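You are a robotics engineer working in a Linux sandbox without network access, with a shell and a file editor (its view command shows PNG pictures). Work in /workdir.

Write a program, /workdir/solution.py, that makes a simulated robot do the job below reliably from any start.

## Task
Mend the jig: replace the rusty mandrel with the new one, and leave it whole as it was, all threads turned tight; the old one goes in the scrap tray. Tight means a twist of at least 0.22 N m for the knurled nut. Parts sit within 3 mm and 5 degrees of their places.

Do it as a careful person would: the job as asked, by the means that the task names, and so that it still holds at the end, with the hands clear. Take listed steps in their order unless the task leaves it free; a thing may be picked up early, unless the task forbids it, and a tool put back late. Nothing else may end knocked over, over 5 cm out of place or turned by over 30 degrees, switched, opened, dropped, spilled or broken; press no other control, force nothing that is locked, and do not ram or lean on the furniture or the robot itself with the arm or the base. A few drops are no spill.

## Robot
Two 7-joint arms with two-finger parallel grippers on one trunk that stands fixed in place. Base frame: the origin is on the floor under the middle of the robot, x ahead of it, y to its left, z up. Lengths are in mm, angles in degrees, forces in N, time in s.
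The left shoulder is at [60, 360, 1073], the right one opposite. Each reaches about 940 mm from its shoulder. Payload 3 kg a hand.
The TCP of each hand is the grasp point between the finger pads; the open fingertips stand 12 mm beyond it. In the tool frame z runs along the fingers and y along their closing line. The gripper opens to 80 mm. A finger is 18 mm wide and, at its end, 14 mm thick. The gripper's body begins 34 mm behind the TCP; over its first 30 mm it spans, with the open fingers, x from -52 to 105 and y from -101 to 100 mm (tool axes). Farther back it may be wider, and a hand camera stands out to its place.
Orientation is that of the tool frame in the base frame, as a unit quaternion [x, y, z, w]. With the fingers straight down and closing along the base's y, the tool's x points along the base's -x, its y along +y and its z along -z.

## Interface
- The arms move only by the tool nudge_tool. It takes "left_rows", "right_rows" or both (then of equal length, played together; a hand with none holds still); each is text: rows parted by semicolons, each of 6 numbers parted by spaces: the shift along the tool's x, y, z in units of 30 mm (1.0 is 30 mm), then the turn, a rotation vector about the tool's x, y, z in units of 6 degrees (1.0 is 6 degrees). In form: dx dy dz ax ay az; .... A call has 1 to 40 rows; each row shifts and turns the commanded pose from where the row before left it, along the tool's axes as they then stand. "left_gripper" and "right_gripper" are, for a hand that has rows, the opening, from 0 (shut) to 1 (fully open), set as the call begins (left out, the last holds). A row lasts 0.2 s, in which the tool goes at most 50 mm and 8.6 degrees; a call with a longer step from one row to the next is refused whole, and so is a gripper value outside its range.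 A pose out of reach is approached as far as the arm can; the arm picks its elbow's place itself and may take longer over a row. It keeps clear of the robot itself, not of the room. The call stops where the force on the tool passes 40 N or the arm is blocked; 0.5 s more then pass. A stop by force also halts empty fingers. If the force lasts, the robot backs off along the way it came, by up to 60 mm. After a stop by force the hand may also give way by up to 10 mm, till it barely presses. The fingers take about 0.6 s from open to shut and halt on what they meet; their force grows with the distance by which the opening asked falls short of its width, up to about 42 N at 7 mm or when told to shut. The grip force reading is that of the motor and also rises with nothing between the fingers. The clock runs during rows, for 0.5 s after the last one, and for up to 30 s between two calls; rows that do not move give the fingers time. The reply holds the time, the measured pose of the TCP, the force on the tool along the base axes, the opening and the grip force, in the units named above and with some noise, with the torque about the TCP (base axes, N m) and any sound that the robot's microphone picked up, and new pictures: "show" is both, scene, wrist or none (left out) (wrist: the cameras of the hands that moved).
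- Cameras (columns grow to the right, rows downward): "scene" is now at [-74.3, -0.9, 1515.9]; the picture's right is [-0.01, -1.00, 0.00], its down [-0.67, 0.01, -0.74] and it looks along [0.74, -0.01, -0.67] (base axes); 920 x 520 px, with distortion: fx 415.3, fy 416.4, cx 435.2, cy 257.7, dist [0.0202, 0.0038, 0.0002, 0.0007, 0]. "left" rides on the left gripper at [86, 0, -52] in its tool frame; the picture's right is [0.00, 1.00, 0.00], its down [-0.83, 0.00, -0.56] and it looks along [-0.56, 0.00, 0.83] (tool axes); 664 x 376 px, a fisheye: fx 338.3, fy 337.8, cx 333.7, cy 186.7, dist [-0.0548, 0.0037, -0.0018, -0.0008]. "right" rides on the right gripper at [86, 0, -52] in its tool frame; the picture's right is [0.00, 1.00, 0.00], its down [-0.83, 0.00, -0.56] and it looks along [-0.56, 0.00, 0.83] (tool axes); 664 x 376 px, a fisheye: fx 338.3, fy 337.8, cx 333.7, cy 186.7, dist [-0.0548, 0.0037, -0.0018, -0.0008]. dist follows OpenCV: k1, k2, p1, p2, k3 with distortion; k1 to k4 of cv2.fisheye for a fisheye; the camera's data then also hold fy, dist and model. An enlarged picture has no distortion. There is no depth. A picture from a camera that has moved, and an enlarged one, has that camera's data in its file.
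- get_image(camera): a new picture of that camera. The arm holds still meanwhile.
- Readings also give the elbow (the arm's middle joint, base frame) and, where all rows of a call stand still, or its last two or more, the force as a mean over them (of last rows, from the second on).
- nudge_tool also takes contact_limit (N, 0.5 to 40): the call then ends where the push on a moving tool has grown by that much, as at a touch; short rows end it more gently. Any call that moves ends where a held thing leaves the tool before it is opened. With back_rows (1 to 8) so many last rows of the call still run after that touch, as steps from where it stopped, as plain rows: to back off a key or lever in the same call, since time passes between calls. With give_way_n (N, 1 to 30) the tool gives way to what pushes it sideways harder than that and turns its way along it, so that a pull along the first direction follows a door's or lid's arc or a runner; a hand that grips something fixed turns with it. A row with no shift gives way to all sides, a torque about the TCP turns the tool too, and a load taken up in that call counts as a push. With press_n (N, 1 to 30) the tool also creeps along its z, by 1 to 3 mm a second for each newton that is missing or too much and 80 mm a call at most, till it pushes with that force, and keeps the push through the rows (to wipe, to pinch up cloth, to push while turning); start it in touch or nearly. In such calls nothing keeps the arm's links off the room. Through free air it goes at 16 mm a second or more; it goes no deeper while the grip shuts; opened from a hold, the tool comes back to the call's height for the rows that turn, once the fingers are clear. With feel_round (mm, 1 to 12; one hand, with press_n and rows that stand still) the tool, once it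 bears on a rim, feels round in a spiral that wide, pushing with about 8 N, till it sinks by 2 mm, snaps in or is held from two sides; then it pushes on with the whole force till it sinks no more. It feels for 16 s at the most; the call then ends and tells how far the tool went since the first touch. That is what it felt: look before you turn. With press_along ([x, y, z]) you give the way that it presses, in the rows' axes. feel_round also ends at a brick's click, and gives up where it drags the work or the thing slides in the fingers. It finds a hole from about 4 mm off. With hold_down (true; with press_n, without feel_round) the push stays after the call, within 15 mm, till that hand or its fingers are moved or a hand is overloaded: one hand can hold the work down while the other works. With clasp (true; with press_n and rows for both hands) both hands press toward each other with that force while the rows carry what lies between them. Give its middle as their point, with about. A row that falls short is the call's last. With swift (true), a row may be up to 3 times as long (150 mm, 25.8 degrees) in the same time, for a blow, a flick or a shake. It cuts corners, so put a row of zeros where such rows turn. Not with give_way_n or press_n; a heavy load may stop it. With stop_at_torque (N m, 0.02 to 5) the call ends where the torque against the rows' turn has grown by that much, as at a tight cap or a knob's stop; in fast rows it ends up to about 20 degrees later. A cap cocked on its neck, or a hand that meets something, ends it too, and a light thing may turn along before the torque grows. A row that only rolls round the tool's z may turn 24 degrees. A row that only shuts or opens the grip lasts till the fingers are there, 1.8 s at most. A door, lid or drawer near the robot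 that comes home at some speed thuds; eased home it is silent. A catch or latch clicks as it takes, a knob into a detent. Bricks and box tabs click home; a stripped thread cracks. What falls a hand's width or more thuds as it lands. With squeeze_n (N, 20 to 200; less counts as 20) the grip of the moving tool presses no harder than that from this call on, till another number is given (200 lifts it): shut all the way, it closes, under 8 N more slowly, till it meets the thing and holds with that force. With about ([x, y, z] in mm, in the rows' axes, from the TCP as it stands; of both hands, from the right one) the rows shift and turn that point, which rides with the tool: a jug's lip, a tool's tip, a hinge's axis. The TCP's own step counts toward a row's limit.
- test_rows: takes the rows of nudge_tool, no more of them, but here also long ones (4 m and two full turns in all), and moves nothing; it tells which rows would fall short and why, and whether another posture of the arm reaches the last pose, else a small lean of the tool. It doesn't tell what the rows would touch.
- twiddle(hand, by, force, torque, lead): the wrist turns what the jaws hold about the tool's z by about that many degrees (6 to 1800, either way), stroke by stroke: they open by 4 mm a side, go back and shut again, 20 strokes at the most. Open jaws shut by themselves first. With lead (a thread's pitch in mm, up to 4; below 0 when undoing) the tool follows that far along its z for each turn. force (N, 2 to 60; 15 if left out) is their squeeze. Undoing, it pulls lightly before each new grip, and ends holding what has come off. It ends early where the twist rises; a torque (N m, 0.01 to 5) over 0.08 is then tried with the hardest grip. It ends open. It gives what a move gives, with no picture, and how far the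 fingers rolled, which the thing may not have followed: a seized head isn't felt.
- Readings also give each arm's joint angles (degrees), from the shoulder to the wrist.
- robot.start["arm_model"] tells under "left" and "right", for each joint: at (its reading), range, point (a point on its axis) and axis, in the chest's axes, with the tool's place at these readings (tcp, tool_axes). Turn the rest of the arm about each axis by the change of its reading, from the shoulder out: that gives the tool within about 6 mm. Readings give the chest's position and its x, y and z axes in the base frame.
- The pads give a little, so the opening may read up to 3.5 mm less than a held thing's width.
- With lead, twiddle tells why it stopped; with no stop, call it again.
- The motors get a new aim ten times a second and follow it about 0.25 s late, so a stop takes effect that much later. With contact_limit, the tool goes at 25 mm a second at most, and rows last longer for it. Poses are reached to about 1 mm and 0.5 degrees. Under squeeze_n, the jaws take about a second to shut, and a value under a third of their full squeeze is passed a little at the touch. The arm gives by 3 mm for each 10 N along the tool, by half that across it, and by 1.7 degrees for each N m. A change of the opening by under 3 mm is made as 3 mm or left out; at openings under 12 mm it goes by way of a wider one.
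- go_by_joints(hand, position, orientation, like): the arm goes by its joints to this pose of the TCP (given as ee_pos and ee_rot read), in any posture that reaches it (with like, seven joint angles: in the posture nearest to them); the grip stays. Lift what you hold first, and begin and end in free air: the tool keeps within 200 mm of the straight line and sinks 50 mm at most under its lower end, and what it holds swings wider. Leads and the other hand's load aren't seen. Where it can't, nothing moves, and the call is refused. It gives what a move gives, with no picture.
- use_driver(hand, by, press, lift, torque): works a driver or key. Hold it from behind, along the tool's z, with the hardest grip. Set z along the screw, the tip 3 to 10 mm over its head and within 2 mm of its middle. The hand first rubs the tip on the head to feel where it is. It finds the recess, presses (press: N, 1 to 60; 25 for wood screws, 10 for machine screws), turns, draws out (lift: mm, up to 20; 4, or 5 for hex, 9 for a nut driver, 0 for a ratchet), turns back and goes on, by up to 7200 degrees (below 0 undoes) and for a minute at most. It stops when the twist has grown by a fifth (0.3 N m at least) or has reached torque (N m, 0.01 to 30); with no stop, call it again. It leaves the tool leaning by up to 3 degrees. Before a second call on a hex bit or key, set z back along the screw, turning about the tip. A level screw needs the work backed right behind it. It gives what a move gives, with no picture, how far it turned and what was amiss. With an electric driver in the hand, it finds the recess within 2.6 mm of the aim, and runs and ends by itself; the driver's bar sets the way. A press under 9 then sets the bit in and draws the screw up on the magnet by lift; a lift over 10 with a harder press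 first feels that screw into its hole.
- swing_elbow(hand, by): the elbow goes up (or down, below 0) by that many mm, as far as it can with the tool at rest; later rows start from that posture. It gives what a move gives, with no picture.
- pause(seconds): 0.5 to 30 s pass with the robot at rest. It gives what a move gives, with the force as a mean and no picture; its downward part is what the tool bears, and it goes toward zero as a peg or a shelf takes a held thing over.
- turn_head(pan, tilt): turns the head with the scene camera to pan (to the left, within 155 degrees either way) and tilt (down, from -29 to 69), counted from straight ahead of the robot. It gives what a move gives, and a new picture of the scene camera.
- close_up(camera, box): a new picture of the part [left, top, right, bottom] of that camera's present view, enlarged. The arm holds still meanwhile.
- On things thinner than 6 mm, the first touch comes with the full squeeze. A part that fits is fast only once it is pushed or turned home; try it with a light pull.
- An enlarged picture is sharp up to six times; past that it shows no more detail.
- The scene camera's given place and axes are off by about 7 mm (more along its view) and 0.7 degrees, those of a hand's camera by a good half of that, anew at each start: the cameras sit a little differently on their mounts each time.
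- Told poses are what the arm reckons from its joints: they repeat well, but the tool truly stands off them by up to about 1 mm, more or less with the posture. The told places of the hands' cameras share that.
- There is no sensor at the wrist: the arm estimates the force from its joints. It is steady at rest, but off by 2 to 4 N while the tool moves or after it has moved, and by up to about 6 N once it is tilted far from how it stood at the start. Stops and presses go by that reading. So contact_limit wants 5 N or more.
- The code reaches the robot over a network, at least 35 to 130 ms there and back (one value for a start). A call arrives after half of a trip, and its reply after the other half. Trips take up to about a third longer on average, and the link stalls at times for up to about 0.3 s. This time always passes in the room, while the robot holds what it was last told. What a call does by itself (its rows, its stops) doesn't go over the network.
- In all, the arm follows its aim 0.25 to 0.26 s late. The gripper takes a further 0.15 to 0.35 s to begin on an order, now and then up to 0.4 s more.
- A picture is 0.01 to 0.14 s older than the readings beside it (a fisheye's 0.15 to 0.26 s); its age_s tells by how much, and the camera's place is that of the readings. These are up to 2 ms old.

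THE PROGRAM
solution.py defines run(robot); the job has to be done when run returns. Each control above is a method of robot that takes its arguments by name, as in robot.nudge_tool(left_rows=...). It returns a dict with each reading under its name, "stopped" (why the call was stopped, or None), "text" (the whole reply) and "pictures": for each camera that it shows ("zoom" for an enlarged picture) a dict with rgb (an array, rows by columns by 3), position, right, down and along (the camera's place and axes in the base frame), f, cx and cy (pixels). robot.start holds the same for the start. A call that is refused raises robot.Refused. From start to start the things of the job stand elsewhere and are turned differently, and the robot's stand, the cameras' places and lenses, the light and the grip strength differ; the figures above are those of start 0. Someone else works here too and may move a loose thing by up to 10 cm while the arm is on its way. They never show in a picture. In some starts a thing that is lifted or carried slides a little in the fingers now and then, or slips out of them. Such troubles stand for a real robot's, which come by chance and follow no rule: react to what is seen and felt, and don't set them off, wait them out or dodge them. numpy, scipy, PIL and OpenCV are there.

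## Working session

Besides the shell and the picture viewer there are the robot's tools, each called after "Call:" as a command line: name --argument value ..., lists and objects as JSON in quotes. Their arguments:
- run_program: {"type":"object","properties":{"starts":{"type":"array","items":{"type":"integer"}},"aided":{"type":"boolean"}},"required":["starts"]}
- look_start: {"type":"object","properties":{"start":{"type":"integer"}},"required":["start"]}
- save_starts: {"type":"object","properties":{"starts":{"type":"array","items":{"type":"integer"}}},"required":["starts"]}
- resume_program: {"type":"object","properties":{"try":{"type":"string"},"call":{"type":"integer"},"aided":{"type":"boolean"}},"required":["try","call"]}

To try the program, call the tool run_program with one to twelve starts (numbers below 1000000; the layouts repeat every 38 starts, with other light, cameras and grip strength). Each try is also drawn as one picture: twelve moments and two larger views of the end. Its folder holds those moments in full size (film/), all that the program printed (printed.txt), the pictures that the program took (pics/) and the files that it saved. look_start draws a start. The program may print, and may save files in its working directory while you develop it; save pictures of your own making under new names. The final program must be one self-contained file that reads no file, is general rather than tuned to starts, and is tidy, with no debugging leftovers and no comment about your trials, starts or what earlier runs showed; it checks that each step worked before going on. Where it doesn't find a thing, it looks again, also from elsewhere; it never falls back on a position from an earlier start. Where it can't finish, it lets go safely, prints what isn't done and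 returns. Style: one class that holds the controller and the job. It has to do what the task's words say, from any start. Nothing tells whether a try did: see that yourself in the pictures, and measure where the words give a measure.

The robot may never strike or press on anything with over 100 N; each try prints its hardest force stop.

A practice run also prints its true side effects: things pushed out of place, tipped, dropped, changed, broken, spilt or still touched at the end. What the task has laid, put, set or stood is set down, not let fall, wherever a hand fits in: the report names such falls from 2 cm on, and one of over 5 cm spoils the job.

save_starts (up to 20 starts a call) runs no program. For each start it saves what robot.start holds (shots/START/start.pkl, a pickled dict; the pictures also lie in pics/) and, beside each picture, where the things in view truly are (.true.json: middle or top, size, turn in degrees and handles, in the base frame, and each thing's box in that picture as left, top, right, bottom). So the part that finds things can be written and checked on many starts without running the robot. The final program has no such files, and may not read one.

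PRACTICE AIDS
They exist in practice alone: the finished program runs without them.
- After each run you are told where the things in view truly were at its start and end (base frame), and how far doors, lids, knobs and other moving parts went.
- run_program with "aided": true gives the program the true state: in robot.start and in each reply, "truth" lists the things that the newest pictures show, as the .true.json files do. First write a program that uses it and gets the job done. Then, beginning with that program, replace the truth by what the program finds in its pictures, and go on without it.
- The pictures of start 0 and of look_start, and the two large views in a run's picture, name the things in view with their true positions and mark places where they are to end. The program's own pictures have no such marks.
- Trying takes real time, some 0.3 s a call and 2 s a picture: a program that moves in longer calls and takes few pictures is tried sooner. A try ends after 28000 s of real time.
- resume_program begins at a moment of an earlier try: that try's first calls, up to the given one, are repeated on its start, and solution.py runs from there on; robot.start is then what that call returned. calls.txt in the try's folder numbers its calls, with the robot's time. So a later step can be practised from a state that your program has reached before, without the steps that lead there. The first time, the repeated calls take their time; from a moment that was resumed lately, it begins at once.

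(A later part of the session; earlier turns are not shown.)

```bash
cd /workdir; cut -c1-230 runs/025_start0/log.txt | sed -n 14,215p
```

```text
 13   19.9 ===== ['rest']('lay',) real 44
 13   19.9 plan_pick rest (85, 'left', [0], 'z[  0 -38 -93] x[  0  93 -38]', array([  7,  69,  26,  58,  -4,  49, -72])) 1.0s
 15   19.9    nudge l 14  -> [786.1  61.3 893.9] w 46.0 F [ 2.5  0.2 -1.3] q [  1  55  27  68  -1  53 -73]
 17   35.1 locate jig OK [0.95] [785.5 -29.9 720.6] tilt 0.1 yaw -0.3 moved [2.3 0.2] sd [0.1 0.2 0.2 0.1 0.1 0.1] 
 17   35.1 locate rest OK [0.92] [785.7 -29.5 782.5] tilt 0.2 yaw -0.3 moved [0.5 0.2] sd [0.  0.3 0.2 0.1 0.2 0.1] err [0.7 0.5 0.5] true yaw -90.0 tilt 0
 17   35.1 plan_pick rest (85, 'left', [0], 'z[  0 -38 -93] x[  0  93 -38]', array([  8,  69,  23,  58,  -1,  49, -74])) 0.3s
 18   35.1    nudge l 1 {'left_gripper': 0.75} -> [786.   61.1 894. ] w 60.1 F [ 2.5  0.1 -1.2] q [  1  55  27  68  -1  53 -73]
 20   37.3    nudge l 6  -> [786.5  35.1 834.1] w 60.1 F [ 0.8 -0.6 -1.8] q [  5  63  26  63  -2  50 -73]
 22   40.4 locate jig OK [0.98] [785.7 -29.7 720.9] tilt 0.2 yaw -0.3 moved [0.4 0.2] sd [0.1 0.2 0.1 0.1 0.1 0.1] 
 22   40.4 locate rest OK [0.88] [785.8 -29.5 782.4] tilt 0.2 yaw -0.3 moved [0.6 0.1] sd [0.  0.2 0.1 0.1 0.2 0.1] err [0.8 0.5 0.4] true yaw -90.0 tilt 0
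 23   40.4    nudge l 1  -> [786.4  35.8 832.6] w 60.1 F [-0.2 -0.6 -2. ] q [  4  63  26  64  -2  50 -74]
 24   41.7    nudge l 15 {'contact_limit': 8} -> [785.9  19.8 793.2] w 60.1 F [ 1.2 -1.6 -0.9] q [  7  69  25  59  -3  48 -73]
 25   45.4    nudge l 1 {'left_gripper': 0.0} -> [785.6  19.7 793.1] w 39.6 F [ 0.8 -1.7 -1. ] q [  7  69  25  59  -2  48 -73]
 25   46.6 plan_held rest (37, 12, array([ 660.3, -163.9,  736.2]), 'z[  0 -37 -93] x[  0  93 -37]', array([ 26,  71,  21,  64,  -1,  35, -59])) 0.2s
 27   46.6    nudge l 30  -> [ 660.9 -163.8  785.2] w 39.6 F [ 0.6 -0.2 -1.8] q [ 23  65  24  69  -5  37 -56]
 29   55.0 locate rest OK [0.85] [ 661.4 -212.9  774.2] tilt 0.5 yaw -0.4 moved [1.6 0.4] sd [0.1 0.3 0.1 0.1 0.2 0.1] err [0.4 1.1 1.2] true yaw -90.0 tilt 1
 29   55.0 plan_held rest (46, 3, array([ 659.5, -162.7,  737.2]), 'z[  0 -38 -93] x[ -1  93 -38]', array([ 25,  71,  21,  65,  -2,  35, -58])) 0.2s
 31   55.0    nudge l 6  -> [ 659.6 -162.9  757.6] w 39.6 F [ 0.8 -2.1 -2. ] q [ 23  68  24  66  -5  36 -56]
 32   58.0    nudge l 17 {'contact_limit': 6} -> [ 659.8 -162.9  737.2] w 39.6 F [ 1.1 -1.4 -1.2] q [ 23  71  24  65  -5  35 -56] stopped in row 17 (left hand): the force on the tool changed by as much as was asked; the commanded 
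 33   62.1    nudge l 1  -> [ 659.5 -162.6  738.5] w 39.6 F [ 0.9 -0.6 -2.7] q [ 23  71  24  65  -5  35 -56]
 34   62.9    nudge l 5 {'contact_limit': 9} -> [ 659.9 -163.2  737.3] w 39.6 F [ 1.1 -1.  -0.7] q [ 24  71  24  65  -5  34 -56] stopped in row 5 (left hand): the force on the tool changed by as much as was asked; the commanded po
 35   64.8    nudge l 1 {'left_gripper': 0.63} -> [ 659.4 -163.   737.3] w 50.6 F [ 1.  -0.6 -1. ] q [ 24  71  24  65  -5  34 -56]
 36   66.0    nudge l 5  -> [ 659.1 -145.4  778. ] w 50.6 F [ 1.   0.1 -2.5] q [ 20  63  25  74  -5  34 -56]
 38   69.0 locate rest OK [1.0] [ 659.7 -211.5  726.5] tilt 0.2 yaw 0.2 moved [0.8 0.3] sd [0.  0.2 0.1 0.1 0.2 0.1] err [0.7 1.5 0.5] true yaw -90.0 tilt 0
 38   69.0 ===== take_nut_off real 95
 40   69.0    nudge l 23  -> [672.2 -14.2 855.1] w 50.6 F [ 1.  -3.1 -1.8] q [  72   50  -43  101 -136   23    1]
 42   76.2 locate jig OK [0.83] [785.6 -31.8 721.5] tilt 0.1 yaw -0.2 moved [2.2 0.2] sd [0.1 0.1 0.2 0.1 0.1 0.1] 
 42   76.2 locate nut OK [0.96] [786.2 -31.8 765.1] tilt 0.2 yaw -8.2 moved [0.7 0.2] sd [0.2 0.1 0.4 0.3 0.3 0.6] err [ 1.2 -1.8  1.1] true yaw -90.0 tilt 0
 43   76.2    nudge l 1 {'left_gripper': 0.54} -> [672.3 -14.1 855. ] w 42.7 F [ 1.  -3.2 -1.5] q [  72   50  -43  101 -136   23    1]
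 45   78.1    nudge l 7  -> [738.7 -24.7 785.3] w 42.7 F [ 0.5 -1.9 -0.8] q [  61   66  -38   80 -132   20    0]
 47   81.4 locate jig OK [0.78] [785.8 -31.7 721.9] tilt 0.1 yaw -0.2 moved [0.4 0.1] sd [0.1 0.1 0.1 0.1 0.1 0.1] 
 47   81.4 locate nut OK [1.0] [785.8 -31.8 765.9] tilt 0.3 yaw -8.1 moved [0.8 0.1] sd [0.1 0.1 0.2 0.3 0.3 0.7] err [ 0.8 -1.8  1.9] true yaw -90.0 tilt 0
 48   81.4    nudge l 1  -> [739.7 -25.8 787.6] w 42.7 F [ 0.2 -1.9 -0.2] q [  61   66  -39   80 -131   19   -1]
 48   83.1 face_nut ('left', np.int64(-8))
 49   83.1    nudge l 1 {'left_gripper': 0.54} -> [739.5 -25.7 787.2] w 42.7 F [ 0.3 -1.8 -0.4] q [  61   66  -39   80 -131   19   -1]
 50   84.0    nudge l 16 {'contact_limit': 8} -> [780.5 -31.4 770.2] w 42.7 F [ 0.5 -3.7 -2.1] q [  54   74  -37   66 -124   16   -9]
 51   87.8    nudge l 1  -> [781.4 -31.  770. ] w 42.7 F [ 0.  -3.8 -2. ] q [  54   74  -37   65 -124   15   -9]
 52   88.7    nudge l 1 {'left_gripper': 0.0} -> [781.2 -30.6 770.5] w 35.2 F [ 1.1 -3.2 -1.2] q [  54   74  -37   65 -124   15  -10]
 53   90.5    nudge l 8  -> [781.5 -31.6 770.7] w 35.2 F [-0.9 -0.8  1.6] q [ 52  72 -32  68 -90  27 -39]
 54   92.7    nudge l 1 {'left_gripper': 0.54} -> [781.4 -31.6 770.6] w 43.1 F [ 0.2 -4.1 -1.5] q [ 52  72 -32  68 -90  27 -39]
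 55   94.4    nudge l 5  -> [781.2 -32.5 769. ] w 43.1 F [ 1.6 -3.8 -1.1] q [  54   75  -38   65 -123   15   -8]
 56   96.0    nudge l 4  -> [738.7 -25.2 785.7] w 43.1 F [ 0.9 -3.5 -1.6] q [  62   67  -40   80 -131   19    1]
 57   97.5    nudge l 1 {'left_gripper': 0.06} -> [738.4 -25.3 785.4] w 4.4 F [ 0.9 -3.6 -1.1] q [  62   67  -40   80 -131   18    0]
 58   98.7    nudge l 3  -> [752.5 -11.2 765.8] w 4.4 F [ 1.9 -2.7 -1.9] q [  59   70  -39   76 -133   19    2]
 59   99.9    nudge l 40  -> [752.2 -10.6 766.4] w 4.4 F [ 1.6 -3.7 -0.6] q [  60   70  -40   76 -134   19    4]
 60  108.6    nudge l 1  -> [752.2 -10.5 766.5] w 4.4 F [ 1.8 -3.4 -0.8] q [  60   70  -40   76 -134   19    3]
 61  109.4    nudge l 40  -> [752.3 -11.1 766.4] w 4.4 F [ 0.1 -4.2 -1.4] q [  61   72  -42   76 -132   17    5]
 62  118.0    nudge l 1  -> [752.2 -11.2 765.1] w 4.4 F [ 0.2 -3.6 -1.4] q [  61   72  -42   76 -132   17    4]
 63  118.9    nudge l 40  -> [752.1 -11.1 766.1] w 4.4 F [ 0.2 -3.3 -2.4] q [  62   72  -43   76 -133   17    6]
 64  127.5    nudge l 1  -> [752.4 -10.  766.1] w 4.4 F [ 0.7 -2.7 -2.5] q [  62   72  -43   76 -133   17    6]
 65  128.4    nudge l 40  -> [753.2 -26.3 765.4] w 4.4 F [-0.2 -2.  -0.3] q [  63   75  -46   72 -125   13    3] stopped in row 38 (left hand): the force on the tool passed its limit at 40 N (the readings are from after the stop);
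 66  136.5    nudge l 3  -> [739.1 -25.8 785.8] w 1.8 F [ 0.9 -3.2 -1.3] q [  66   71  -47   78 -130   14    6]
 67  138.3    nudge l 1 {'left_gripper': 0.54} -> [739.1 -25.8 785.5] w 43.1 F [ 1.5 -3.8 -1.3] q [  66   71  -47   78 -130   15    6]
 69  141.4 locate jig OK [0.81] [785.9 -31.7 721.9] tilt 0.1 yaw -0.2 moved [0.1 0. ] sd [0.1 0.1 0.1 0.1 0.1 0.1] 
 69  141.4 locate nut OK [1.0] [785.9 -31.8 771.7] tilt 0.3 yaw -8.1 moved [5.8 0.1] sd [0.1 0.1 0.2 0.3 0.4 0.4] err [ 0.9 -1.8  1.7] true yaw 61.0 tilt 0
 69  141.4 gauge 5.8
 70  141.4    nudge l 15 {'contact_limit': 8} -> [780.9 -31.6 776.1] w 43.1 F [ 1.  -3.2 -2.2] q [  58   77  -46   64 -121   11   -4]
 71  145.9    nudge l 1 {'left_gripper': 0.0} -> [781.4 -30.8 776.1] w 35.2 F [-0.3 -1.3 -1.7] q [  58   77  -46   64 -120   10   -4]
 72  147.6    nudge l 5 {'contact_limit': 7} -> [781.4 -30.8 776.2] w 35.2 F [ 0.1 -3.2 -2.1] q [  58   77  -46   64 -120   10   -4] stopped in row 3 (left hand): the force on the tool changed by as much as was asked; the commande
 73  148.9    nudge l 1  -> [781.4 -30.8 776.2] w 35.2 F [-0.6 -0.8 -2. ] q [  58   77  -46   64 -120   10   -4]
 74  149.8    nudge l 5 {'contact_limit': 10} -> [781.4 -30.8 776.2] w 35.2 F [-0.7 -1.9 -2.1] q [  58   77  -46   64 -122   11   -3] stopped in row 4 (left hand): the force on the tool changed by as much as was asked; the command
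 75  151.2    nudge l 1 {'left_gripper': 0.58} -> [781.5 -31.8 776.4] w 46.2 F [ 0.7 -3.9 -1.2] q [  58   77  -46   64 -122   10   -4]
 76  152.4    nudge l 5  -> [739.4 -25.4 791.7] w 46.2 F [-0.2 -3.7 -2.3] q [  65   70  -45   79 -132   15    6]
 77  154.1    nudge l 1 {'left_gripper': 0.06} -> [739.2 -25.6 791.9] w 4.4 F [-0.4 -4.3 -1.6] q [  65   70  -45   79 -132   15    6]
 78  155.3    nudge l 3  -> [752.6 -10.6 765.8] w 4.4 F [ 1.3 -3.  -1.7] q [  62   73  -43   76 -133   17    7]
 79  156.6    nudge l 40  -> [752.9 -27.3 766.1] w 4.6 F [-0.5 -2.3 -1.5] q [  63   75  -46   72 -126   14    3] stopped in row 30 (left hand): the force on the tool passed its limit at 40 N (the readings are from after the stop);
 80  163.2    nudge l 2  -> [752.5 -11.6 765.8] w 2.6 F [ 1.2 -4.4 -2.2] q [  63   74  -45   75 -133   16    8]
 81  164.7    nudge l 8  -> [751.5 -11.  765. ] w 2.6 F [ 0.9 -3.9 -0.8] q [  63   74  -46   75 -132   16    8]
 82  166.9    nudge l 3  -> [740.1 -24.5 791.9] w 2.6 F [-0.4 -3.  -2.3] q [  66   71  -47   78 -131   14    6]
 83  168.2    nudge l 1 {'left_gripper': 0.54} -> [740.1 -24.8 792. ] w 42.7 F [-0.4 -3.2 -2.4] q [  66   71  -47   78 -131   14    6]
 85  170.8 locate jig OK [0.79] [785.9 -31.8 722. ] tilt 0.1 yaw -0.2 moved [0.2 0.1] sd [0.1 0.1 0.1 0.1 0.1 0.1] 
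 85  170.8 locate nut OK [1.0] [785.8 -31.9 772.1] tilt 0.2 yaw -8.1 moved [0.3 0.1] sd [0.1 0.1 0.2 0.3 0.4 0.4] err [ 0.8 -1.9  2.1] true yaw 68.0 tilt 0
 85  170.8 gauge 6.1
 86  170.8    nudge l 15 {'contact_limit': 8} -> [781.7 -30.7 776.6] w 42.7 F [ 0.2 -3.3 -2.3] q [  58   78  -47   64 -121   11   -4]
 87  175.2    nudge l 1 {'left_gripper': 0.0} -> [781.7 -30.8 776.7] w 35.4 F [ 0.5 -3.5 -2.3] q [  58   78  -47   64 -121   11   -4]
 88  177.0    nudge l 5 {'contact_limit': 7} -> [781.7 -30.8 776.7] w 35.4 F [ 0.3 -4.5 -2.1] q [  58   78  -46   64 -121   11   -4] stopped in row 3 (left hand): the force on the tool changed by as much as was asked; the commande
 89  178.3    nudge l 1  -> [781.7 -30.8 776.7] w 35.4 F [ 1.  -4.5 -2.1] q [  58   78  -46   64 -121   11   -4]
 90  179.2    nudge l 5 {'contact_limit': 10} -> [782.1 -31.1 787.5] w 35.4 F [ 0.3 -3.1 -3.6] q [  58   76  -47   65 -121   10   -4]
 91  182.1 plan_held nut (27, 18, array([784.1, 329.6, 770.3]), 'z[ 81  47 -34] x[30 17 94]', array([  46,   68,  -48,   93, -110,   20,   -6])) 0.3s
 93  182.1    nudge l 38  -> [784.2 329.9 770.7] w 35.4 F [-0.2 -4.1 -2.4] q [  51   73  -54   92 -106   14   -3]
 93  190.9 ===== ['old']('lay',) real 220
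 93  190.9 plan_pick old (28, 'right', [1], 'z[ 94 -34   0] x[  0   0 100]', array([  32,   63,    3,   78, -121,   70,  -34])) 1.5s
 95  190.9    nudge r 28  -> [655.8  14.5 854.8] w 80.1 F [ 1.6  2.1 -7.3] q [-79 -90 109 103 -41  25 -42]
 96  200.3    nudge r 1 {'right_gripper': 0.57} -> [655.8  14.4 854.8] w 46.0 F [ 1.5  2.1 -7.3] q [-79 -90 109 103 -41  25 -42]
 98  202.7 calibrate right 0.8 [ 2.4 -0.3  5.8] [0.  0.1 0.2]
100  204.4 locate jig OK [0.8] [784.9 -30.5 721. ] tilt 0.2 yaw -0.1 moved [2.  0.3] sd [0.2 0.1 0.2 0.1 0.1 0.1] 
100  204.4 locate old OK [0.91] [785.5 -30.5 810.3] tilt 0.2 yaw -19.8 moved [1.  0.1] sd [0.6 0.2 0.4 0.1 0.2 0.6] err [ 0.5 -0.5  0.3] true yaw -102.0 tilt 0
100  204.4 plan_pick old (29, 'right', [0], 'z[ 94   0 -34] x[34  0 94]', array([  55,   64,  -39,   79, -120,   17,  -12])) 1.8s
101  204.4    nudge r 1 {'right_gripper': 0.38} -> [655.8  14.4 854.8] w 29.9 F [ 1.6  2.2 -7.4] q [-79 -90 109 103 -41  25 -42]
102  208.2    nudge r 10  -> [ 571.5  -39.7 1015.3] w 29.9 F [ 1.9  0.5 -7. ] q [-59 -75  94 131 -55  17 -43]
102  210.5 TROUBLE the right hand did not get to its goal (it fell short)
102  210.5 ===== recover real 251
103  213.1 ===== ['old']('lay',) real 254
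103  213.1 plan_pick old (43, 'right', [0], 'z[ 88 -32 -34] x[ 32 -11  94]', array([ 52,  62, -30,  79, -84,  34, -44])) 1.5s
104  213.1    nudge r 5  -> [ 568.   -41.7 1021.3] w 29.9 F [ 2.1  1.3 -6.4] q [-56 -95  96 136   7   8 -89]
104  217.6 REFUSED go_by_joints it found no way there; nothing moved
104  217.6 TROUBLE it found no way there; nothing moved
104  217.6 ===== recover real 261
105  220.4 ===== ['old']('lay',) real 263
105  220.4 plan_pick old (43, 'right', [1], 'z[100   9   0] x[  0   0 100]', array([  58,   66,  -36,   86, -135,   45,    3])) 1.4s
106  220.4    nudge r 5  -> [ 568.1  -41.7 1021.3] w 29.9 F [ 2.2  1.2 -6.5] q [-56 -95  96 136   7   8 -89]
107  223.6    go_by r 1  -> [ 587.8  -75.8 1021. ] w 29.9 F [-0.3 -0.6 -6.7] q [ 109   26  -74  136 -139   47   -2]
109  229.8    nudge r 10  -> [648.4 -44.5 852.6] w 29.9 F [ 1.7  0.2 -7.7] q [  84   56  -48  116 -131   50   12]
111  233.8 locate jig OK [0.82] [784.6 -30.9 720.7] tilt 0.2 yaw 0.1 moved [0.7 0.2] sd [0.2 0.1 0.2 0.1 0.1 0.2] 
111  233.8 locate old OK [0.91] [785.  -30.7 810.1] tilt 0.2 yaw 5.3 moved [0.4 0.2] sd [0.7 0.1 0.4 0.1 0.3 0.7] err [ 0.  -0.7  0.1] true yaw -102.0 tilt 0
111  233.8 plan_pick old (53, 'right', [0], 'z[ 91 -24 -34] x[33 -9 94]', array([ 56,  64, -37,  80, -87,  26, -38])) 1.4s
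112  233.8    nudge r 1 {'right_gripper': 0.38} -> [648.3 -44.2 852.7] w 29.9 F [ 1.6  0.2 -7.6] q [  84   56  -48  116 -131   50   12]
114  237.0    nudge r 9  -> [741.4 -19.3 834.6] w 29.9 F [ 2.4  0.5 -5. ] q [ 62  58 -39  90 -89  28 -35]
116  240.7 locate jig OK [0.85] [785.4 -30.7 720.3] tilt 0.5 yaw -0.1 moved [0.9 0.4] sd [0.1 0.1 0.2 0.1 0.1 0.1] 
116  240.7 locate old OK [0.87] [785.4 -30.5 809.9] tilt 0.3 yaw -15.2 moved [0.3 0.2] sd [0.4 0.1 0.5 0.1 0.2 0.8] err [ 0.4 -0.5 -0.1] true yaw -102.0 tilt 0
117  240.7    nudge r 1  -> [741.5 -18.2 834.5] w 29.9 F [ 2.8  0.1 -5.9] q [ 62  58 -38  90 -89  28 -36]
118  242.4    nudge r 16 {'contact_limit': 8} -> [782.8 -29.4 818.8] w 29.9 F [ 0.8  1.2 -4.2] q [ 56  64 -37  80 -86  27 -39]
119  246.3    nudge r 1 {'right_gripper': 0.0} -> [782.8 -29.5 818.6] w 8.1 F [ 2.6  1.1 -5.6] q [ 56  64 -37  80 -86  27 -39]
119  247.5 plan_held old (-6, 60, array([639.7,  68. , 736.3]), 'z[ 20  35 -91] x[-46 -79 -40]', array([ 19,  56,  18,  97, -10,   8, -24])) 0.3s
121  247.5    nudge r 26  -> [639.8  68.3 787.6] w 8.4 F [ 0.4  1.  -2.8] q [ 19  49  17 100  -5  11 -26]
123  255.1 locate old OK [0.84] [643.7  72.7 788. ] tilt 94.7 yaw 58.6 moved [4.6 1.2] sd [0.4 0.6 0.2 0.3 0.4 0.1] err [-0.3 -3.3  2. ] true yaw 149.0 tilt 94
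123  255.1 plan_held old (10, 48, array([627.2,  54.4, 736.2]), 'z[  0  39 -92] x[  0 -92 -39]', array([  6,  59,  30,  95, -13,  21, -58])) 0.3s
125  255.1    nudge r 9  -> [627.   54.8 756.3] w 8.4 F [ 0.3 -1.5 -0.1] q [  4  57  32  97 -13  22 -57]
126  258.6    nudge r 17 {'contact_limit': 6} -> [627.5  54.7 734.6] w 8.4 F [-1.5 -0.4  2.3] q [  5  60  31  95 -14  21 -58] stopped in row 17 (right hand): the force on the tool changed by as much as was asked; the commanded pos
127  262.7    nudge r 1 {'right_gripper': 0.24} -> [627.   54.5 734.6] w 19.4 F [ 0.   0.3 -1. ] q [  6  60  31  95 -14  21 -57]
128  263.9    nudge r 5  -> [626.5  36.8 776.1] w 19.4 F [-1.9 -0.4 -1.3] q [  2  53  33 101 -13  23 -58]
130  266.7 locate old OK [0.89] [625.1  61.  726.5] tilt 92.9 yaw 89.4 moved [3.4 1.9] sd [0.  0.8 0.6 0.4 1.9 0.1] err [ 1.1 -2.   0.5] true yaw 179.0 tilt 94
130  266.7 ===== fit_mandrel real 337
130  266.7 plan_pick new (96, 'right', [0], 'z[ 39 -85 -36] x[ 17 -32  93]', array([ 34,  69, -14,  62, -60,  71, -55])) 0.7s
132  266.7    nudge r 18  -> [753.5 -95.7 886.9] w 19.4 F [ 3.3  2.4 -3.7] q [ 40  60  -8  64 -60  83 -57]
134  273.3 locate holder OK [0.99] [ 830.1 -186.7  720.7] tilt 0.2 yaw 22.2 moved [1.9 0.6] sd [0.1 0.1 0.2 0.3 0.2 0.1] err [ 0.1 -1.7  0.7] true yaw -68.0 tilt 0
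134  273.3 locate new OK [0.85] [ 803.2 -199.3  798. ] tilt 1.3 yaw -64.4 moved [1.8 0.4] sd [0.3 0.6 1.  0.3 0.2 3. ] err [ 1.2 -2.3  0. ] true yaw -68.0 tilt 0
134  273.3 plan_pick new (96, 'right', [0], 'z[ 39 -85 -36] x[ 16 -33  93]', array([ 32,  69, -11,  62, -63,  73, -54])) 0.7s
135  273.3    nudge r 1 {'right_gripper': 0.38} -> [753.5 -95.7 886.7] w 30.4 F [ 3.4  2.4 -3.8] q [ 40  60  -8  64 -60  83 -57]
137  275.7    nudge r 8  -> [ 785.3 -159.2  823.9] w 30.4 F [ 3.1  1.2 -3.8] q [ 35  67 -10  62 -62  76 -54]
139  279.2 locate holder OK [1.0] [ 829.8 -186.1  720.3] tilt 0.1 yaw 22.2 moved [0.8 0.3] sd [0.1 0.1 0.1 0.2 0.2 0.1] err [-0.2 -1.1  0.3] true yaw -68.0 tilt 0
139  279.2 locate new OK [0.84] [ 803.1 -198.6  797.8] tilt 1.0 yaw -65.4 moved [0.5 0.4] sd [0.2 0.4 0.8 0.4 0.2 2.8] err [ 1.1 -1.6 -0.2] true yaw -68.0 tilt 0
140  279.2    nudge r 1  -> [ 784.  -158.4  822.9] w 30.4 F [ 2.9  1.  -1.8] q [ 35  67 -10  62 -62  76 -54]
141  281.1    nudge r 15 {'contact_limit': 8} -> [ 801.3 -196.1  806.9] w 30.4 F [ 2.7  3.6 -3.1] q [ 32  69 -11  61 -62  73 -54]
142  284.7    nudge r 1 {'right_gripper': 0.0} -> [ 801.3 -196.2  806.9] w 7.9 F [ 3.   3.  -1.8] q [ 32  69 -11  61 -62  73 -54]
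142  286.0 plan_held new (47, 0, array([782.7, -28.2, 819.3]), 'z[ 67 -67 -33] x[ 23 -24  94]', array([ 42,  70, -10,  58, -70,  68, -57])) 0.2s
144  286.0    nudge r 17  -> [781.8 -28.3 876.6] w 7.9 F [ 4.   3.3 -4.7] q [ 43  63 -10  64 -70  68 -58]
146  291.5 locate jig OK [0.92] [785.2 -30.8 720.5] tilt 0.6 yaw 0.0 moved [0.3 0.4] sd [0.1 0.1 0.3 0.2 0.1 0.1] 
146  291.5 locate new OK [0.98] [781.8 -28.5 869.9] tilt 2.6 yaw -45.2 moved [3.6 1.9] sd [0.2 0.1 0.8 0.1 0.2 0.4] err [-0.2  0.5  1.9] true yaw -48.0 tilt 2
147  291.5    nudge r 1  -> [784.8 -28.9 876.6] w 7.9 F [ 3.2  2.4 -2.6] q [ 42  62  -9  64 -70  67 -60]
148  292.7    nudge r 7 {'contact_limit': 7} -> [785.5 -30.  842.4] w 7.9 F [ 3.6  3.7 -5. ] q [ 41  67  -9  60 -69  67 -59]
150  295.9 locate jig OK [0.89] [784.9 -30.9 720.7] tilt 0.6 yaw 0.0 moved [0.4 0.1] sd [0.1 0.1 0.2 0.2 0.1 0.1] 
150  295.9 locate new OK [0.99] [785.1 -30.1 836.3] tilt 0.5 yaw -45.1 moved [0.7 0. ] sd [0.1 0.1 0.8 0.1 0.2 0.4] err [-0.9 -0.1  3.3] true yaw -48.0 tilt 0
151  295.9    nudge r 1  -> [784.6 -29.7 838.7] w 7.9 F [ 4.9  1.5 -4. ] q [ 41  67  -9  60 -69  67 -59]
152  297.1    nudge r 16 {'contact_limit': 6} -> [785.4 -29.9 819.1] w 7.9 F [ 2.5  1.9 -2.4] q [ 41  70 -10  58 -69  66 -58] stopped in row 16 (right hand): the force on the tool changed by as much as was asked; the commanded pos
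153  301.0    nudge r 1 {'right_gripper': 0.24} -> [785.4 -29.8 819. ] w 18.9 F [ 2.7  1.8 -2.6] q [ 41  70 -10  58 -69  66 -58]
154  302.2    nudge r 6  -> [769.3 -14.3 827.8] w 18.9 F [ 3.4  0.7 -4.3] q [ 43  68  -9  61 -69  68 -57]
156  304.9 locate jig OK [0.9] [784.9 -30.7 720.8] tilt 0.3 yaw -0.0 moved [0.2 0.2] sd [0.1 0.1 0.2 0.1 0.1 0.1] 
156  304.9 locate new OK [0.85] [783.4 -28.9 811.2] tilt 3.2 yaw -44.9 moved [1.9 2.9] sd [0.3 0.3 0.9 0.3 0.3 2.8] err [-1.6  1.1  1.2] true yaw -47.0 tilt 0
156  304.9 ===== put_nut_on real 400
158  304.9    nudge r 30  -> [ 449.8 -380.5 1019. ] w 18.9 F [ 1.2 -0.6 -1.8] q [ 18 -25 -21 151 -10  53   5]
158  312.6 plan_held nut (30, 12, array([780.1, -31.2, 788.7]), 'z[ 93  16 -34] x[33  6 94]', array([ 55,  71, -35,  70, -84,  26, -41])) 0.3s
160  312.6    nudge l 26  -> [779.1 -30.8 916.4] w 35.4 F [-0.3 -3.2 -2.3] q [ 63  59 -45  81 -76  20 -50]
162  320.1 locate jig OK [0.79] [784.9 -31.8 720.5] tilt 0.3 yaw -0.1 moved [1.1 0.1] sd [0.1 0.2 0.5 0.2 0.2 0.1] 
162  320.1 locate nut OK [0.99] [783.2 -30.7 912.9] tilt 1.6 yaw 9.5 moved [1.1 1.1] sd [0.1 0.1 0.2 0.4 0.4 0.4] err [ 1.2 -1.7  2.9] true yaw 86.0 tilt 1
163  320.1    nudge l 1  -> [780.8 -31.8 917.1] w 35.4 F [-0.3 -4.2 -1.8] q [ 62  58 -43  81 -74  20 -54]
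164  321.4    nudge l 22 {'contact_limit': 7} -> [782.1 -29.7 811.1] w 35.4 F [ 0.4 -3.2 -2.6] q [ 59  71 -42  73 -76  21 -45]
166  327.6 locate jig OK [0.94] [785.6 -31.4 722.6] tilt 0.2 yaw -0.1 moved [2.2 0.5] sd [0.1 0.1 0.1 0.1 0.1 0.1] 
166  327.6 locate nut OK [0.9] [785.6 -29.7 807.2] tilt 0.2 yaw 10.0 moved [0.4 0.2] sd [0.2 0.1 0.4 0.5 1.8 0.4] err [ 0.6 -1.7  3.2] true yaw 86.0 tilt 1
167  327.6    nudge l 1  -> [781.7 -31.8 807.8] w 35.4 F [ 0.9 -2.8 -2.6] q [ 59  71 -42  72 -75  21 -46]
168  328.9    nudge l 15 {'contact_limit': 6} -> [781.6 -31.9 787.3] w 35.4 F [ 0.4 -3.6 -2.1] q [ 59  74 -42  70 -75  22 -44]
169  332.6    nudge l 1 {'left_gripper': 0.58} -> [781.6 -32.  787.4] w 46.4 F [ 0.6 -3.5 -1.1] q [ 59  74 -42  70 -75  22 -44]
170  333.8    nudge l 6  -> [740.3 -38.9 802.9] w 46.4 F [ 0.5 -4.2 -2. ] q [ 66  69 -44  81 -79  22 -39]
172  336.8 locate jig OK [0.79] [786.1 -31.7 721.9] tilt 0.1 yaw -0.1 moved [0.9 0.1] sd [0.1 0.1 0.1 0.1 0.1 0.1] 
172  336.8 locate nut OK [0.95] [785.7 -31.7 772.4] tilt 2.5 yaw 11.1 moved [0.7 2.8] sd [0.2 0.1 0.3 0.6 1.2 1.8] err [ 0.7 -1.7  2.4] true yaw 88.0 tilt 0
172  336.8 ===== tighten_nut real 444
174  336.8    nudge l 7  -> [671.9 -16.6 860.6] w 46.4 F [ 0.  -4.  -1.7] q [  80   57  -53   99 -138   16   12]
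176  341.2 locate jig OK [0.83] [785.6 -31.8 721.7] tilt 0.1 yaw -0.2 moved [0.5 0.1] sd [0.1 0.1 0.2 0.1 0.1 0.1] 
176  341.2 locate nut OK [0.98] [786.3 -31.8 771.2] tilt 3.6 yaw -7.6 moved [1.2 3.6] sd [0.2 0.1 0.3 0.5 0.8 1.4] err [ 1.3 -1.8  1.2] true yaw 88.0 tilt 0
177  341.2    nudge l 1 {'left_gripper': 0.54} -> [671.9 -16.7 860.6] w 43.3 F [-0.1 -3.9 -1.7] q [  80   57  -53   99 -137   16   12]
179  343.5    nudge l 7  -> [740.9 -25.3 795.4] w 43.3 F [ 0.2 -3.9 -2.2] q [  66   71  -49   76 -130    8    7]
181  346.8 locate jig OK [0.9] [786.2 -31.7 721.9] tilt 0.1 yaw -0.2 moved [0.7 0.1] sd [0.1 0.1 0.1 0.1 0.1 0.1] 
181  346.8 locate nut OK [0.96] [786.2 -31.8 771.9] tilt 2.9 yaw -7.3 moved [0.9 0.6] sd [0.1 0.1 0.2 0.4 0.8 1.2] err [ 1.2 -1.8  1.9] true yaw 88.0 tilt 0
182  346.8    nudge l 1  -> [740.1 -25.4 795.3] w 43.3 F [ 0.  -4.7 -2. ] q [  66   72  -49   76 -129    9    7]
182  348.2 face_nut ('left', np.int64(-8))
183  348.2    nudge l 1 {'left_gripper': 0.06} -> [740.6 -25.3 794.9] w 4.8 F [ 0.2 -4.1 -2. ] q [  66   72  -49   76 -129    9    7]
184  349.4    nudge l 3  -> [747.3 -42.8 765.9] w 4.8 F [ 0.3 -2.9 -1.7] q [  66   78  -49   71 -121   12    2]
185  350.6    nudge l 40  -> [748.5 -42.5 766.2] w 4.8 F [ 0.  -1.4 -1.9] q [  67   80  -53   70 -120   10    4]
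186  359.3    nudge l 1  -> [748.6 -42.7 764.9] w 4.8 F [-0.5 -2.1 -1.8] q [  67   80  -53   70 -120   10    5]
187  360.2    nudge l 40  -> [746.8 -42.  766.1] w 4.8 F [ 0.3 -3.2  0.1] q [  68   82  -56   70 -120    8    7]
188  368.8    nudge l 1  -> [749.  -43.1 765.7] w 4.8 F [-0.2 -4.2  0.4] q [  68   82  -56   69 -119    8    7]
189  369.7    nudge l 40  -> [747.4 -41.2 765.7] w 4.8 F [ 1.  -2.5 -1.2] q [  68   81  -55   70 -120    8    7]
190  378.3    nudge l 1  -> [748.4 -43.5 765.9] w 4.8 F [ 0.7 -2.7 -1. ] q [  68   82  -55   69 -119    8    6]
191  379.1    nudge l 40  -> [747.6 -42.7 766.1] w 4.8 F [ 0.3 -2.4 -1.4] q [  68   81  -54   70 -121    9    7]
192  388.0    nudge l 1  -> [748.6 -41.7 766.2] w 4.8 F [ 0.5 -2.4 -1.6] q [  68   81  -54   70 -122    9    8]
193  388.8    nudge l 8  -> [747.5 -42.6 765.6] w 4.8 F [ 1.3 -3.1 -1.9] q [  68   82  -56   70 -119    8    6]
194  391.0    nudge l 3  -> [740.1 -25.6 790.9] w 4.8 F [ 1.3 -1.5 -2.1] q [  71   77  -55   76 -131    9   15]
195  392.3    nudge l 1 {'left_gripper': 0.54} -> [740.1 -25.7 791. ] w 42.9 F [ 1.2 -1.6 -1.7] q [  71   77  -55   76 -130    9   15]
197  394.9 locate jig OK [0.82] [786.  -31.9 721.9] tilt 0.1 yaw -0.1 moved [0.3 0.1] sd [0.1 0.1 0.1 0.1 0.1 0.1] 
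197  394.9 locate nut OK [0.99] [786. -32. 766.] tilt 2.9 yaw -7.3 moved [6.  0.1] sd [0.1 0.1 0.3 0.3 0.4 0.4] err [ 1. -2.  2.] true yaw 62.0 tilt 0
197  394.9 gauge 0.1
198  394.9    nudge l 1 {'left_gripper': 0.54} -> [740.1 -25.7 790.9] w 42.9 F [ 1.4 -1.7 -1.7] q [  71   77  -55   76 -130    9   15]
199  396.5    nudge l 16 {'contact_limit': 8} -> [781.3 -31.1 770.3] w 42.9 F [ 0.7 -3.9 -0.6] q [  61   82  -54   62 -117    7    1]
200  400.3    nudge l 4  -> [781.2 -32.2 770.5] w 42.9 F [ 2.1 -3.  -0.2] q [ 59  77 -44  68 -78  20 -40]
201  401.8    nudge l 1 {'left_gripper': 0.0} -> [781.4 -31.6 770.6] w 35.2 F [-0.1  0.8 -0.4] q [ 59  77 -44  68 -78  20 -40]
202  403.3    nudge l 8  -> [779.9 -30.8 770.5] w 35.2 F [-1.1  0.  -1. ] q [  61   82  -54   63 -114    7   -1]
203  405.5    nudge l 1 {'left_gripper': 0.54} -> [780.8 -32.6 770.5] w 43.1 F [ 0.7 -3.2 -1.4] q [  61   82  -53   62 -117    7    0]
204  407.1    nudge l 5  -> [782.  -32.  770.4] w 43.1 F [ 0.3 -3.9 -2.8] q [ 59  77 -43  68 -78  20 -40]
205  408.7    nudge l 1 {'left_gripper': 0.0} -> [781.8 -31.6 769.9] w 35.2 F [-0.6 -1.7 -2.4] q [ 59  77 -44  68 -79  20 -39]
206  410.5    nudge l 8  -> [779.8 -30.8 769.9] w 35.2 F [-1.4 -1.  -2. ] q [  62   83  -56   62 -114    6    1]
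207  412.7    nudge l 1 {'left_gripper': 0.54} -> [781.9 -31.7 770. ] w 43.1 F [ 0.3 -2.5 -2.5] q [  61   84  -56   61 -115    6    0]
208  413.9    nudge l 4  -> [781.  -33.  769.8] w 43.1 F [ 1.2 -3.2 -1.1] q [ 60  78 -45  68 -76  20 -40]
```

```bash
cd /workdir; cut -c1-200 runs/025_start0/log.txt | sed -n 216,262p; grep -n "resists" runs/025_start*/log.txt | head -40; tail -1 runs/025_start0/log.txt; cat dev/e17.py dev/e18.py
```

```text
209  415.4    nudge l 1 {'left_gripper': 0.0} -> [781.5 -32.1 769.9] w 35.2 F [ 0.5  0.1 -1.2] q [ 60  78 -45  68 -77  20 -40]
210  417.1    nudge l 8  -> [779.6 -30.7 769.9] w 35.0 F [ 0.5 -3.4 -0.3] q [  62   83  -55   63 -114    7   -1]
211  419.5    nudge l 1 {'left_gripper': 0.54} -> [780.6 -31.6 770.2] w 42.9 F [ 1.6 -4.7 -0.5] q [  61   83  -54   62 -118    7    2]
212  420.8    nudge l 1  -> [781.8 -31.4 770.5] w 42.9 F [ 0.9 -4.4 -1.2] q [  61   83  -55   62 -116    6    1]
213  421.6    nudge l 4  -> [738.4 -25.8 785.1] w 42.9 F [ 0.9 -3.7 -2.7] q [  70   76  -53   76 -130   11   13]
214  423.2    nudge l 1 {'left_gripper': 0.06} -> [739.3 -25.9 785.4] w 4.0 F [ 0.7 -3.8 -2.9] q [  70   76  -53   76 -130   11   13]
215  424.5    nudge l 2  -> [748.4 -34.9 765.7] w 4.0 F [ 0.  -2.5 -1.2] q [  68   81  -55   70 -122    9    8]
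216  425.5    nudge l 17  -> [752.8 -36.3 765.8] w 3.1 F [-25.4  -8.    1.3] q [  67   81  -54   69 -123    9    8]
217  429.6    nudge l 3  -> [746.9 -33.6 766. ] w 4.0 F [-0.5 -3.2 -1.2] q [  68   80  -54   71 -122    9    8]
218  430.8    nudge l 2  -> [739.5 -26.6 785.8] w 4.0 F [-1.6 -4.4  0. ] q [  70   77  -54   76 -130   10   14]
218  431.9 resists False
219  431.9    nudge l 1 {'left_gripper': 0.06} -> [739.4 -26.5 785.6] w 4.0 F [-1.5 -4.5 -0.4] q [  70   77  -55   76 -129   10   14]
220  432.7    nudge l 3  -> [748.  -42.  765.8] w 4.0 F [-0.1 -2.8 -1.2] q [  68   82  -56   69 -120    8    7]
221  434.0    nudge l 40  -> [748.  -43.1 765.8] w 4.0 F [ 0.  -2.5 -1.7] q [  68   82  -56   69 -118    8    6]
222  442.6    nudge l 1  -> [748.2 -43.  765.8] w 4.0 F [-0.4 -2.6 -1.7] q [  68   82  -55   69 -121    8    8]
223  443.4    nudge l 8  -> [747.6 -41.8 766.1] w 4.0 F [ 1.2 -3.5 -2.9] q [  69   82  -57   69 -119    7    7]
224  445.7    nudge l 3  -> [739.4 -25.8 786.1] w 4.0 F [ 1.3 -3.6 -1.4] q [  70   77  -55   76 -130   10   15]
225  446.9    nudge l 1 {'left_gripper': 0.54} -> [739.5 -25.7 786. ] w 42.9 F [ 1.2 -3.5 -1.8] q [  70   77  -55   76 -130   10   15]
227  449.3 locate jig OK [0.79] [785.9 -31.9 721.9] tilt 0.2 yaw -0.2 moved [0.2 0.1] sd [0.1 0.1 0.1 0.1 0.1 0.1] 
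227  449.3 locate nut OK [0.99] [785.9 -31.9 765.9] tilt 3.0 yaw -7.3 moved [0.1 0.1] sd [0.1 0.1 0.3 0.3 0.4 0.4] err [ 0.9 -1.9  1.9] true yaw 59.0 tilt 0
227  449.3 gauge -0.0
228  449.3    nudge l 1 {'left_gripper': 0.54} -> [739.5 -25.7 785.9] w 42.9 F [ 1.1 -3.6 -1.8] q [  70   77  -55   76 -130   10   15]
229  451.0    nudge l 16 {'contact_limit': 8} -> [780.9 -31.6 770.1] w 42.9 F [ 0.4 -4.6  0.4] q [  62   83  -55   62 -117    6    3]
230  454.8    nudge l 4  -> [781.2 -32.7 770.3] w 42.9 F [ 0.8 -4.6 -1.7] q [ 59  77 -44  68 -78  20 -40]
231  456.2    nudge l 1 {'left_gripper': 0.0} -> [781.4 -31.7 770.2] w 35.2 F [-0.2 -1.2 -0.6] q [ 59  77 -44  68 -78  20 -40]
232  458.0    nudge l 8  -> [779.9 -30.8 769.8] w 35.0 F [-0.8 -2.2 -2.6] q [  61   82  -54   63 -114    7   -2]
233  460.2    nudge l 1 {'left_gripper': 0.54} -> [780.9 -31.5 769.7] w 42.9 F [ 1.1 -3.9 -2.4] q [  61   82  -54   62 -118    7    1]
234  461.8    nudge l 5  -> [781.4 -33.  770.1] w 42.9 F [-0.5 -5.  -1.3] q [ 59  77 -43  68 -77  21 -40]
235  463.4    nudge l 1 {'left_gripper': 0.0} -> [781.5 -31.9 770.3] w 35.2 F [-1.9 -1.  -0.3] q [ 59  77 -44  68 -78  20 -40]
236  465.2    nudge l 8  -> [779.7 -30.6 770.2] w 35.0 F [ 0.4 -1.5 -1.9] q [  62   83  -54   63 -115    7    0]
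237  467.4    nudge l 1 {'left_gripper': 0.54} -> [781.1 -31.8 770.2] w 42.9 F [ 0.8 -3.6 -1. ] q [  61   83  -54   62 -117    7    1]
238  468.9    nudge l 4  -> [781.3 -32.5 769.3] w 42.9 F [-0.3 -4.7 -1.5] q [ 59  77 -44  68 -77  20 -41]
239  470.4    nudge l 1 {'left_gripper': 0.0} -> [781.1 -31.9 769.1] w 35.2 F [-1.7 -1.3 -1.7] q [ 59  77 -44  68 -77  20 -40]
240  472.1    nudge l 8  -> [780.3 -30.7 769.3] w 35.0 F [-1.1 -2.3 -0.6] q [  61   82  -54   63 -114    7   -2]
241  474.4    nudge l 1 {'left_gripper': 0.54} -> [781.4 -31.5 770.5] w 42.9 F [ 1.4 -3.1 -1.2] q [  61   82  -53   62 -118    7    1]
242  475.6    nudge l 1  -> [781.2 -31.3 770.1] w 42.9 F [ 1.5 -3.2 -1.3] q [  61   82  -53   62 -116    7    0]
243  476.5    nudge l 4  -> [738.9 -25.6 785.3] w 42.9 F [ 0.7 -2.9 -2.4] q [  69   75  -52   77 -130   11   11]
244  477.9    nudge l 1 {'left_gripper': 0.06} -> [739.5 -26.  785.2] w 5.7 F [ 0.3 -3.5 -3. ] q [  69   75  -52   76 -129   11   11]
245  479.2    nudge l 2  -> [749.2 -35.7 765.9] w 5.7 F [ 0.2 -2.6 -2.4] q [  67   80  -53   70 -123   10    8]
246  480.4    nudge l 16  -> [752.5 -35.2 765.9] w 4.6 F [-22.3  -9.3   0.8] q [  66   80  -53   69 -124   10    8]
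247  484.2    nudge l 3  -> [746.  -34.2 766.4] w 5.7 F [ 0.3 -3.7 -0.7] q [  68   79  -53   72 -124   11    8]
248  485.5    nudge l 2  -> [738.9 -25.7 784.7] w 5.7 F [ 0.7 -2.9 -2.8] q [  69   75  -52   76 -130   12   12]
248  486.5 resists False
249  486.5    nudge l 1 {'left_gripper': 0.06} -> [738.9 -25.7 784.6] w 5.7 F [ 0.9 -2.9 -2.7] q [  69   75  -52   76 -130   12   12]
250  487.4    nudge l 3  -> [747.8 -42.5 766.3] w 5.7 F [ 1.  -3.  -0.4] q [  67   80  -54   70 -120    8    6]
251  488.8    nudge l 40  -> [747.5 -42.6 765.9] w 5.7 F [ 0.7 -2.9 -0.4] q [  67   80  -54   70 -120    9    5]
252  497.4    nudge l 1  -> [747.9 -42.4 765.8] w 5.7 F [ 1.  -3.3 -0.4] q [  67   80  -54   70 -120    9    5]
runs/025_start0/log.txt:226:218  431.9 resists False
runs/025_start0/log.txt:258:248  486.5 resists False
runs/025_start0/log.txt:290:278  540.7 resists False
runs/025_start0/log.txt:322:308  597.9 resists False
runs/025_start0/log.txt:354:338  652.9 resists False
runs/025_start0/log.txt:400:381  726.0 resists False
runs/025_start0/log.txt:432:411  781.0 resists False
runs/025_start0/log.txt:464:441  836.2 resists False
runs/025_start0/log.txt:496:471  889.6 resists False
runs/025_start0/log.txt:528:501  946.7 resists False
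runs/025_start0/log.txt:574:544 1017.4 resists False
runs/025_start0/log.txt:606:574 1072.4 resists False
runs/025_start0/log.txt:638:604 1126.6 resists False
runs/025_start0/log.txt:670:634 1178.0 resists False
runs/025_start0/log.txt:702:664 1234.5 resists False
runs/025_start0/log.txt:748:707 1307.3 resists False
runs/025_start0/log.txt:780:737 1362.6 resists False
runs/025_start0/log.txt:812:767 1413.5 resists False
runs/025_start0/log.txt:844:797 1466.3 resists False
runs/025_start0/log.txt:876:827 1520.3 resists False
runs/025_start0/log.txt:922:870 1594.7 resists False
runs/025_start0/log.txt:954:900 1650.4 resists False
runs/025_start0/log.txt:986:930 1705.1 resists False
runs/025_start0/log.txt:1018:960 1760.6 resists False
runs/025_start0/log.txt:1050:990 1818.5 resists False
runs/025_start0/log.txt:1096:1033 1882.7 resists False
runs/025_start0/log.txt:1128:1063 1936.9 resists False
runs/025_start0/log.txt:1160:1093 1990.7 resists False
runs/025_start0/log.txt:1192:1123 2046.0 resists False
runs/025_start0/log.txt:1224:1153 2101.4 resists False
runs/025_start16/log.txt:318:297  553.9 resists False
runs/025_start16/log.txt:430:403  726.1 resists False
runs/025_start16/log.txt:462:433  777.5 resists False
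runs/025_start2/log.txt:210:209  403.5 resists False
runs/025_start2/log.txt:242:239  463.6 resists False
runs/025_start2/log.txt:274:269  518.6 resists False
runs/025_start2/log.txt:306:299  566.1 resists False
runs/025_start2/log.txt:338:329  612.8 resists False
runs/025_start2/log.txt:384:372  684.2 resists False
runs/025_start2/log.txt:416:402  740.0 resists False
1160 2116.3 END real 2735
def run(robot):
    d=Dev(robot);h='right';Q=side(-10,20);H=np.array([785,-80,818.])-Q[:,2]*3
    for off in ([0,0,0],[1.5,0,0],[0,-1.5,0],[-1.5,0,0],[2.5,0,0],[0,2.5,0],[-2,-2,0]):
        d.cmd[h]=d.meas(h);d.move(h,d.meas(h)[0]*[1,1,0]+[0,0,H[2]+21],Q,mm=8);d.move(h,H+[0,0,21]+off,Q);t0=d.last['time_s']
        r=d.move(h,H+off+[0,0,10],mm=1.5,contact_limit=6);e=d.meas(h)[0]-H;print(off,e,r['right_contact_force'],end=' ')
        if e[2]>14:
            r=d.upd(robot.nudge_tool(right_rows='0 0 0 0 0 0;0 0 0 0 0 0',press_n=8,feel_round=4,press_along=[float(v) for v in Q.T@[0,0,-1]]))
        d.cam(h);t=d.T['new mandrel'];print(round(r['time_s']-t0,1),d.meas(h)[0]-H,t['centre'],t['tilt'],r['right_contact_force'])
def run(robot):
    d=Dev(robot);D=side(0,90,False);J=np.array(d.T['knurled nut']['centre'] if 'knurled nut' in d.T else d.T['paper rest']['centre'],float);J[2]=740;log=[]
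    d.both(([450,380,1020],D),([450,-380,1020],D))
    d.upd(robot.turn_head(pan=0,tilt=42));log.append(('scene',robot.close_up(camera='scene',box=[190,130,640,384])['pictures']['zoom'],None,None))
    def shot(h,kind,P,rad):
        p,R=d.meas(h);pic=d.cam(h);z=d.zoom(h,P,rad,pic);log.append((kind,z,h,dict(p=p,R=R,w=d.last[h+'_grip_width'],q=d.last[h+'_joint angles'])))
    def fingers(h,w):
        d.grip(h,w,5);p,R=d.meas(h);log.append(('fingers',robot.close_up(camera=h,box=[160,140,510,376])['pictures']['zoom'],h,dict(p=p,R=R,w=d.last[h+'_grip_width'],q=d.last[h+'_joint angles'])))
    for h,k,like in (('left',1,[35,62,0,80,-135,40,-35]),('right',-1,[30,50,0,90,-130,40,-25])):
        d.move(h,J+[-60,0,230],D,mm=45);d.grip(h,80,2);shot(h,'jig',J,110)
        d.move(h,J+[0,k*80,170],side(90*k,112),mm=45);d.grip(h,80,2);shot(h,'jig',J,110);fingers(h,80);fingers(h,30)
        d.move(h,[600,k*150,1020],D,mm=45)
        d.joints(h,[600,k*60,1020],side(-11,20),like=like);d.move(h,J+[-50,8,165]);d.grip(h,62,4);shot(h,'jig',J,110);fingers(h,62)
        d.move(h,[600,k*60,1020]);d.joints(h,[450,k*380,1020],D,like=[12,0,0,130,0,50,17])
    for l in log: l[1]['rgb']=np.array(l[1]['rgb'])
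    pickle.dump((log,{k:v for k,v in robot.start.items()},J),open('calib.pkl','wb'))
```

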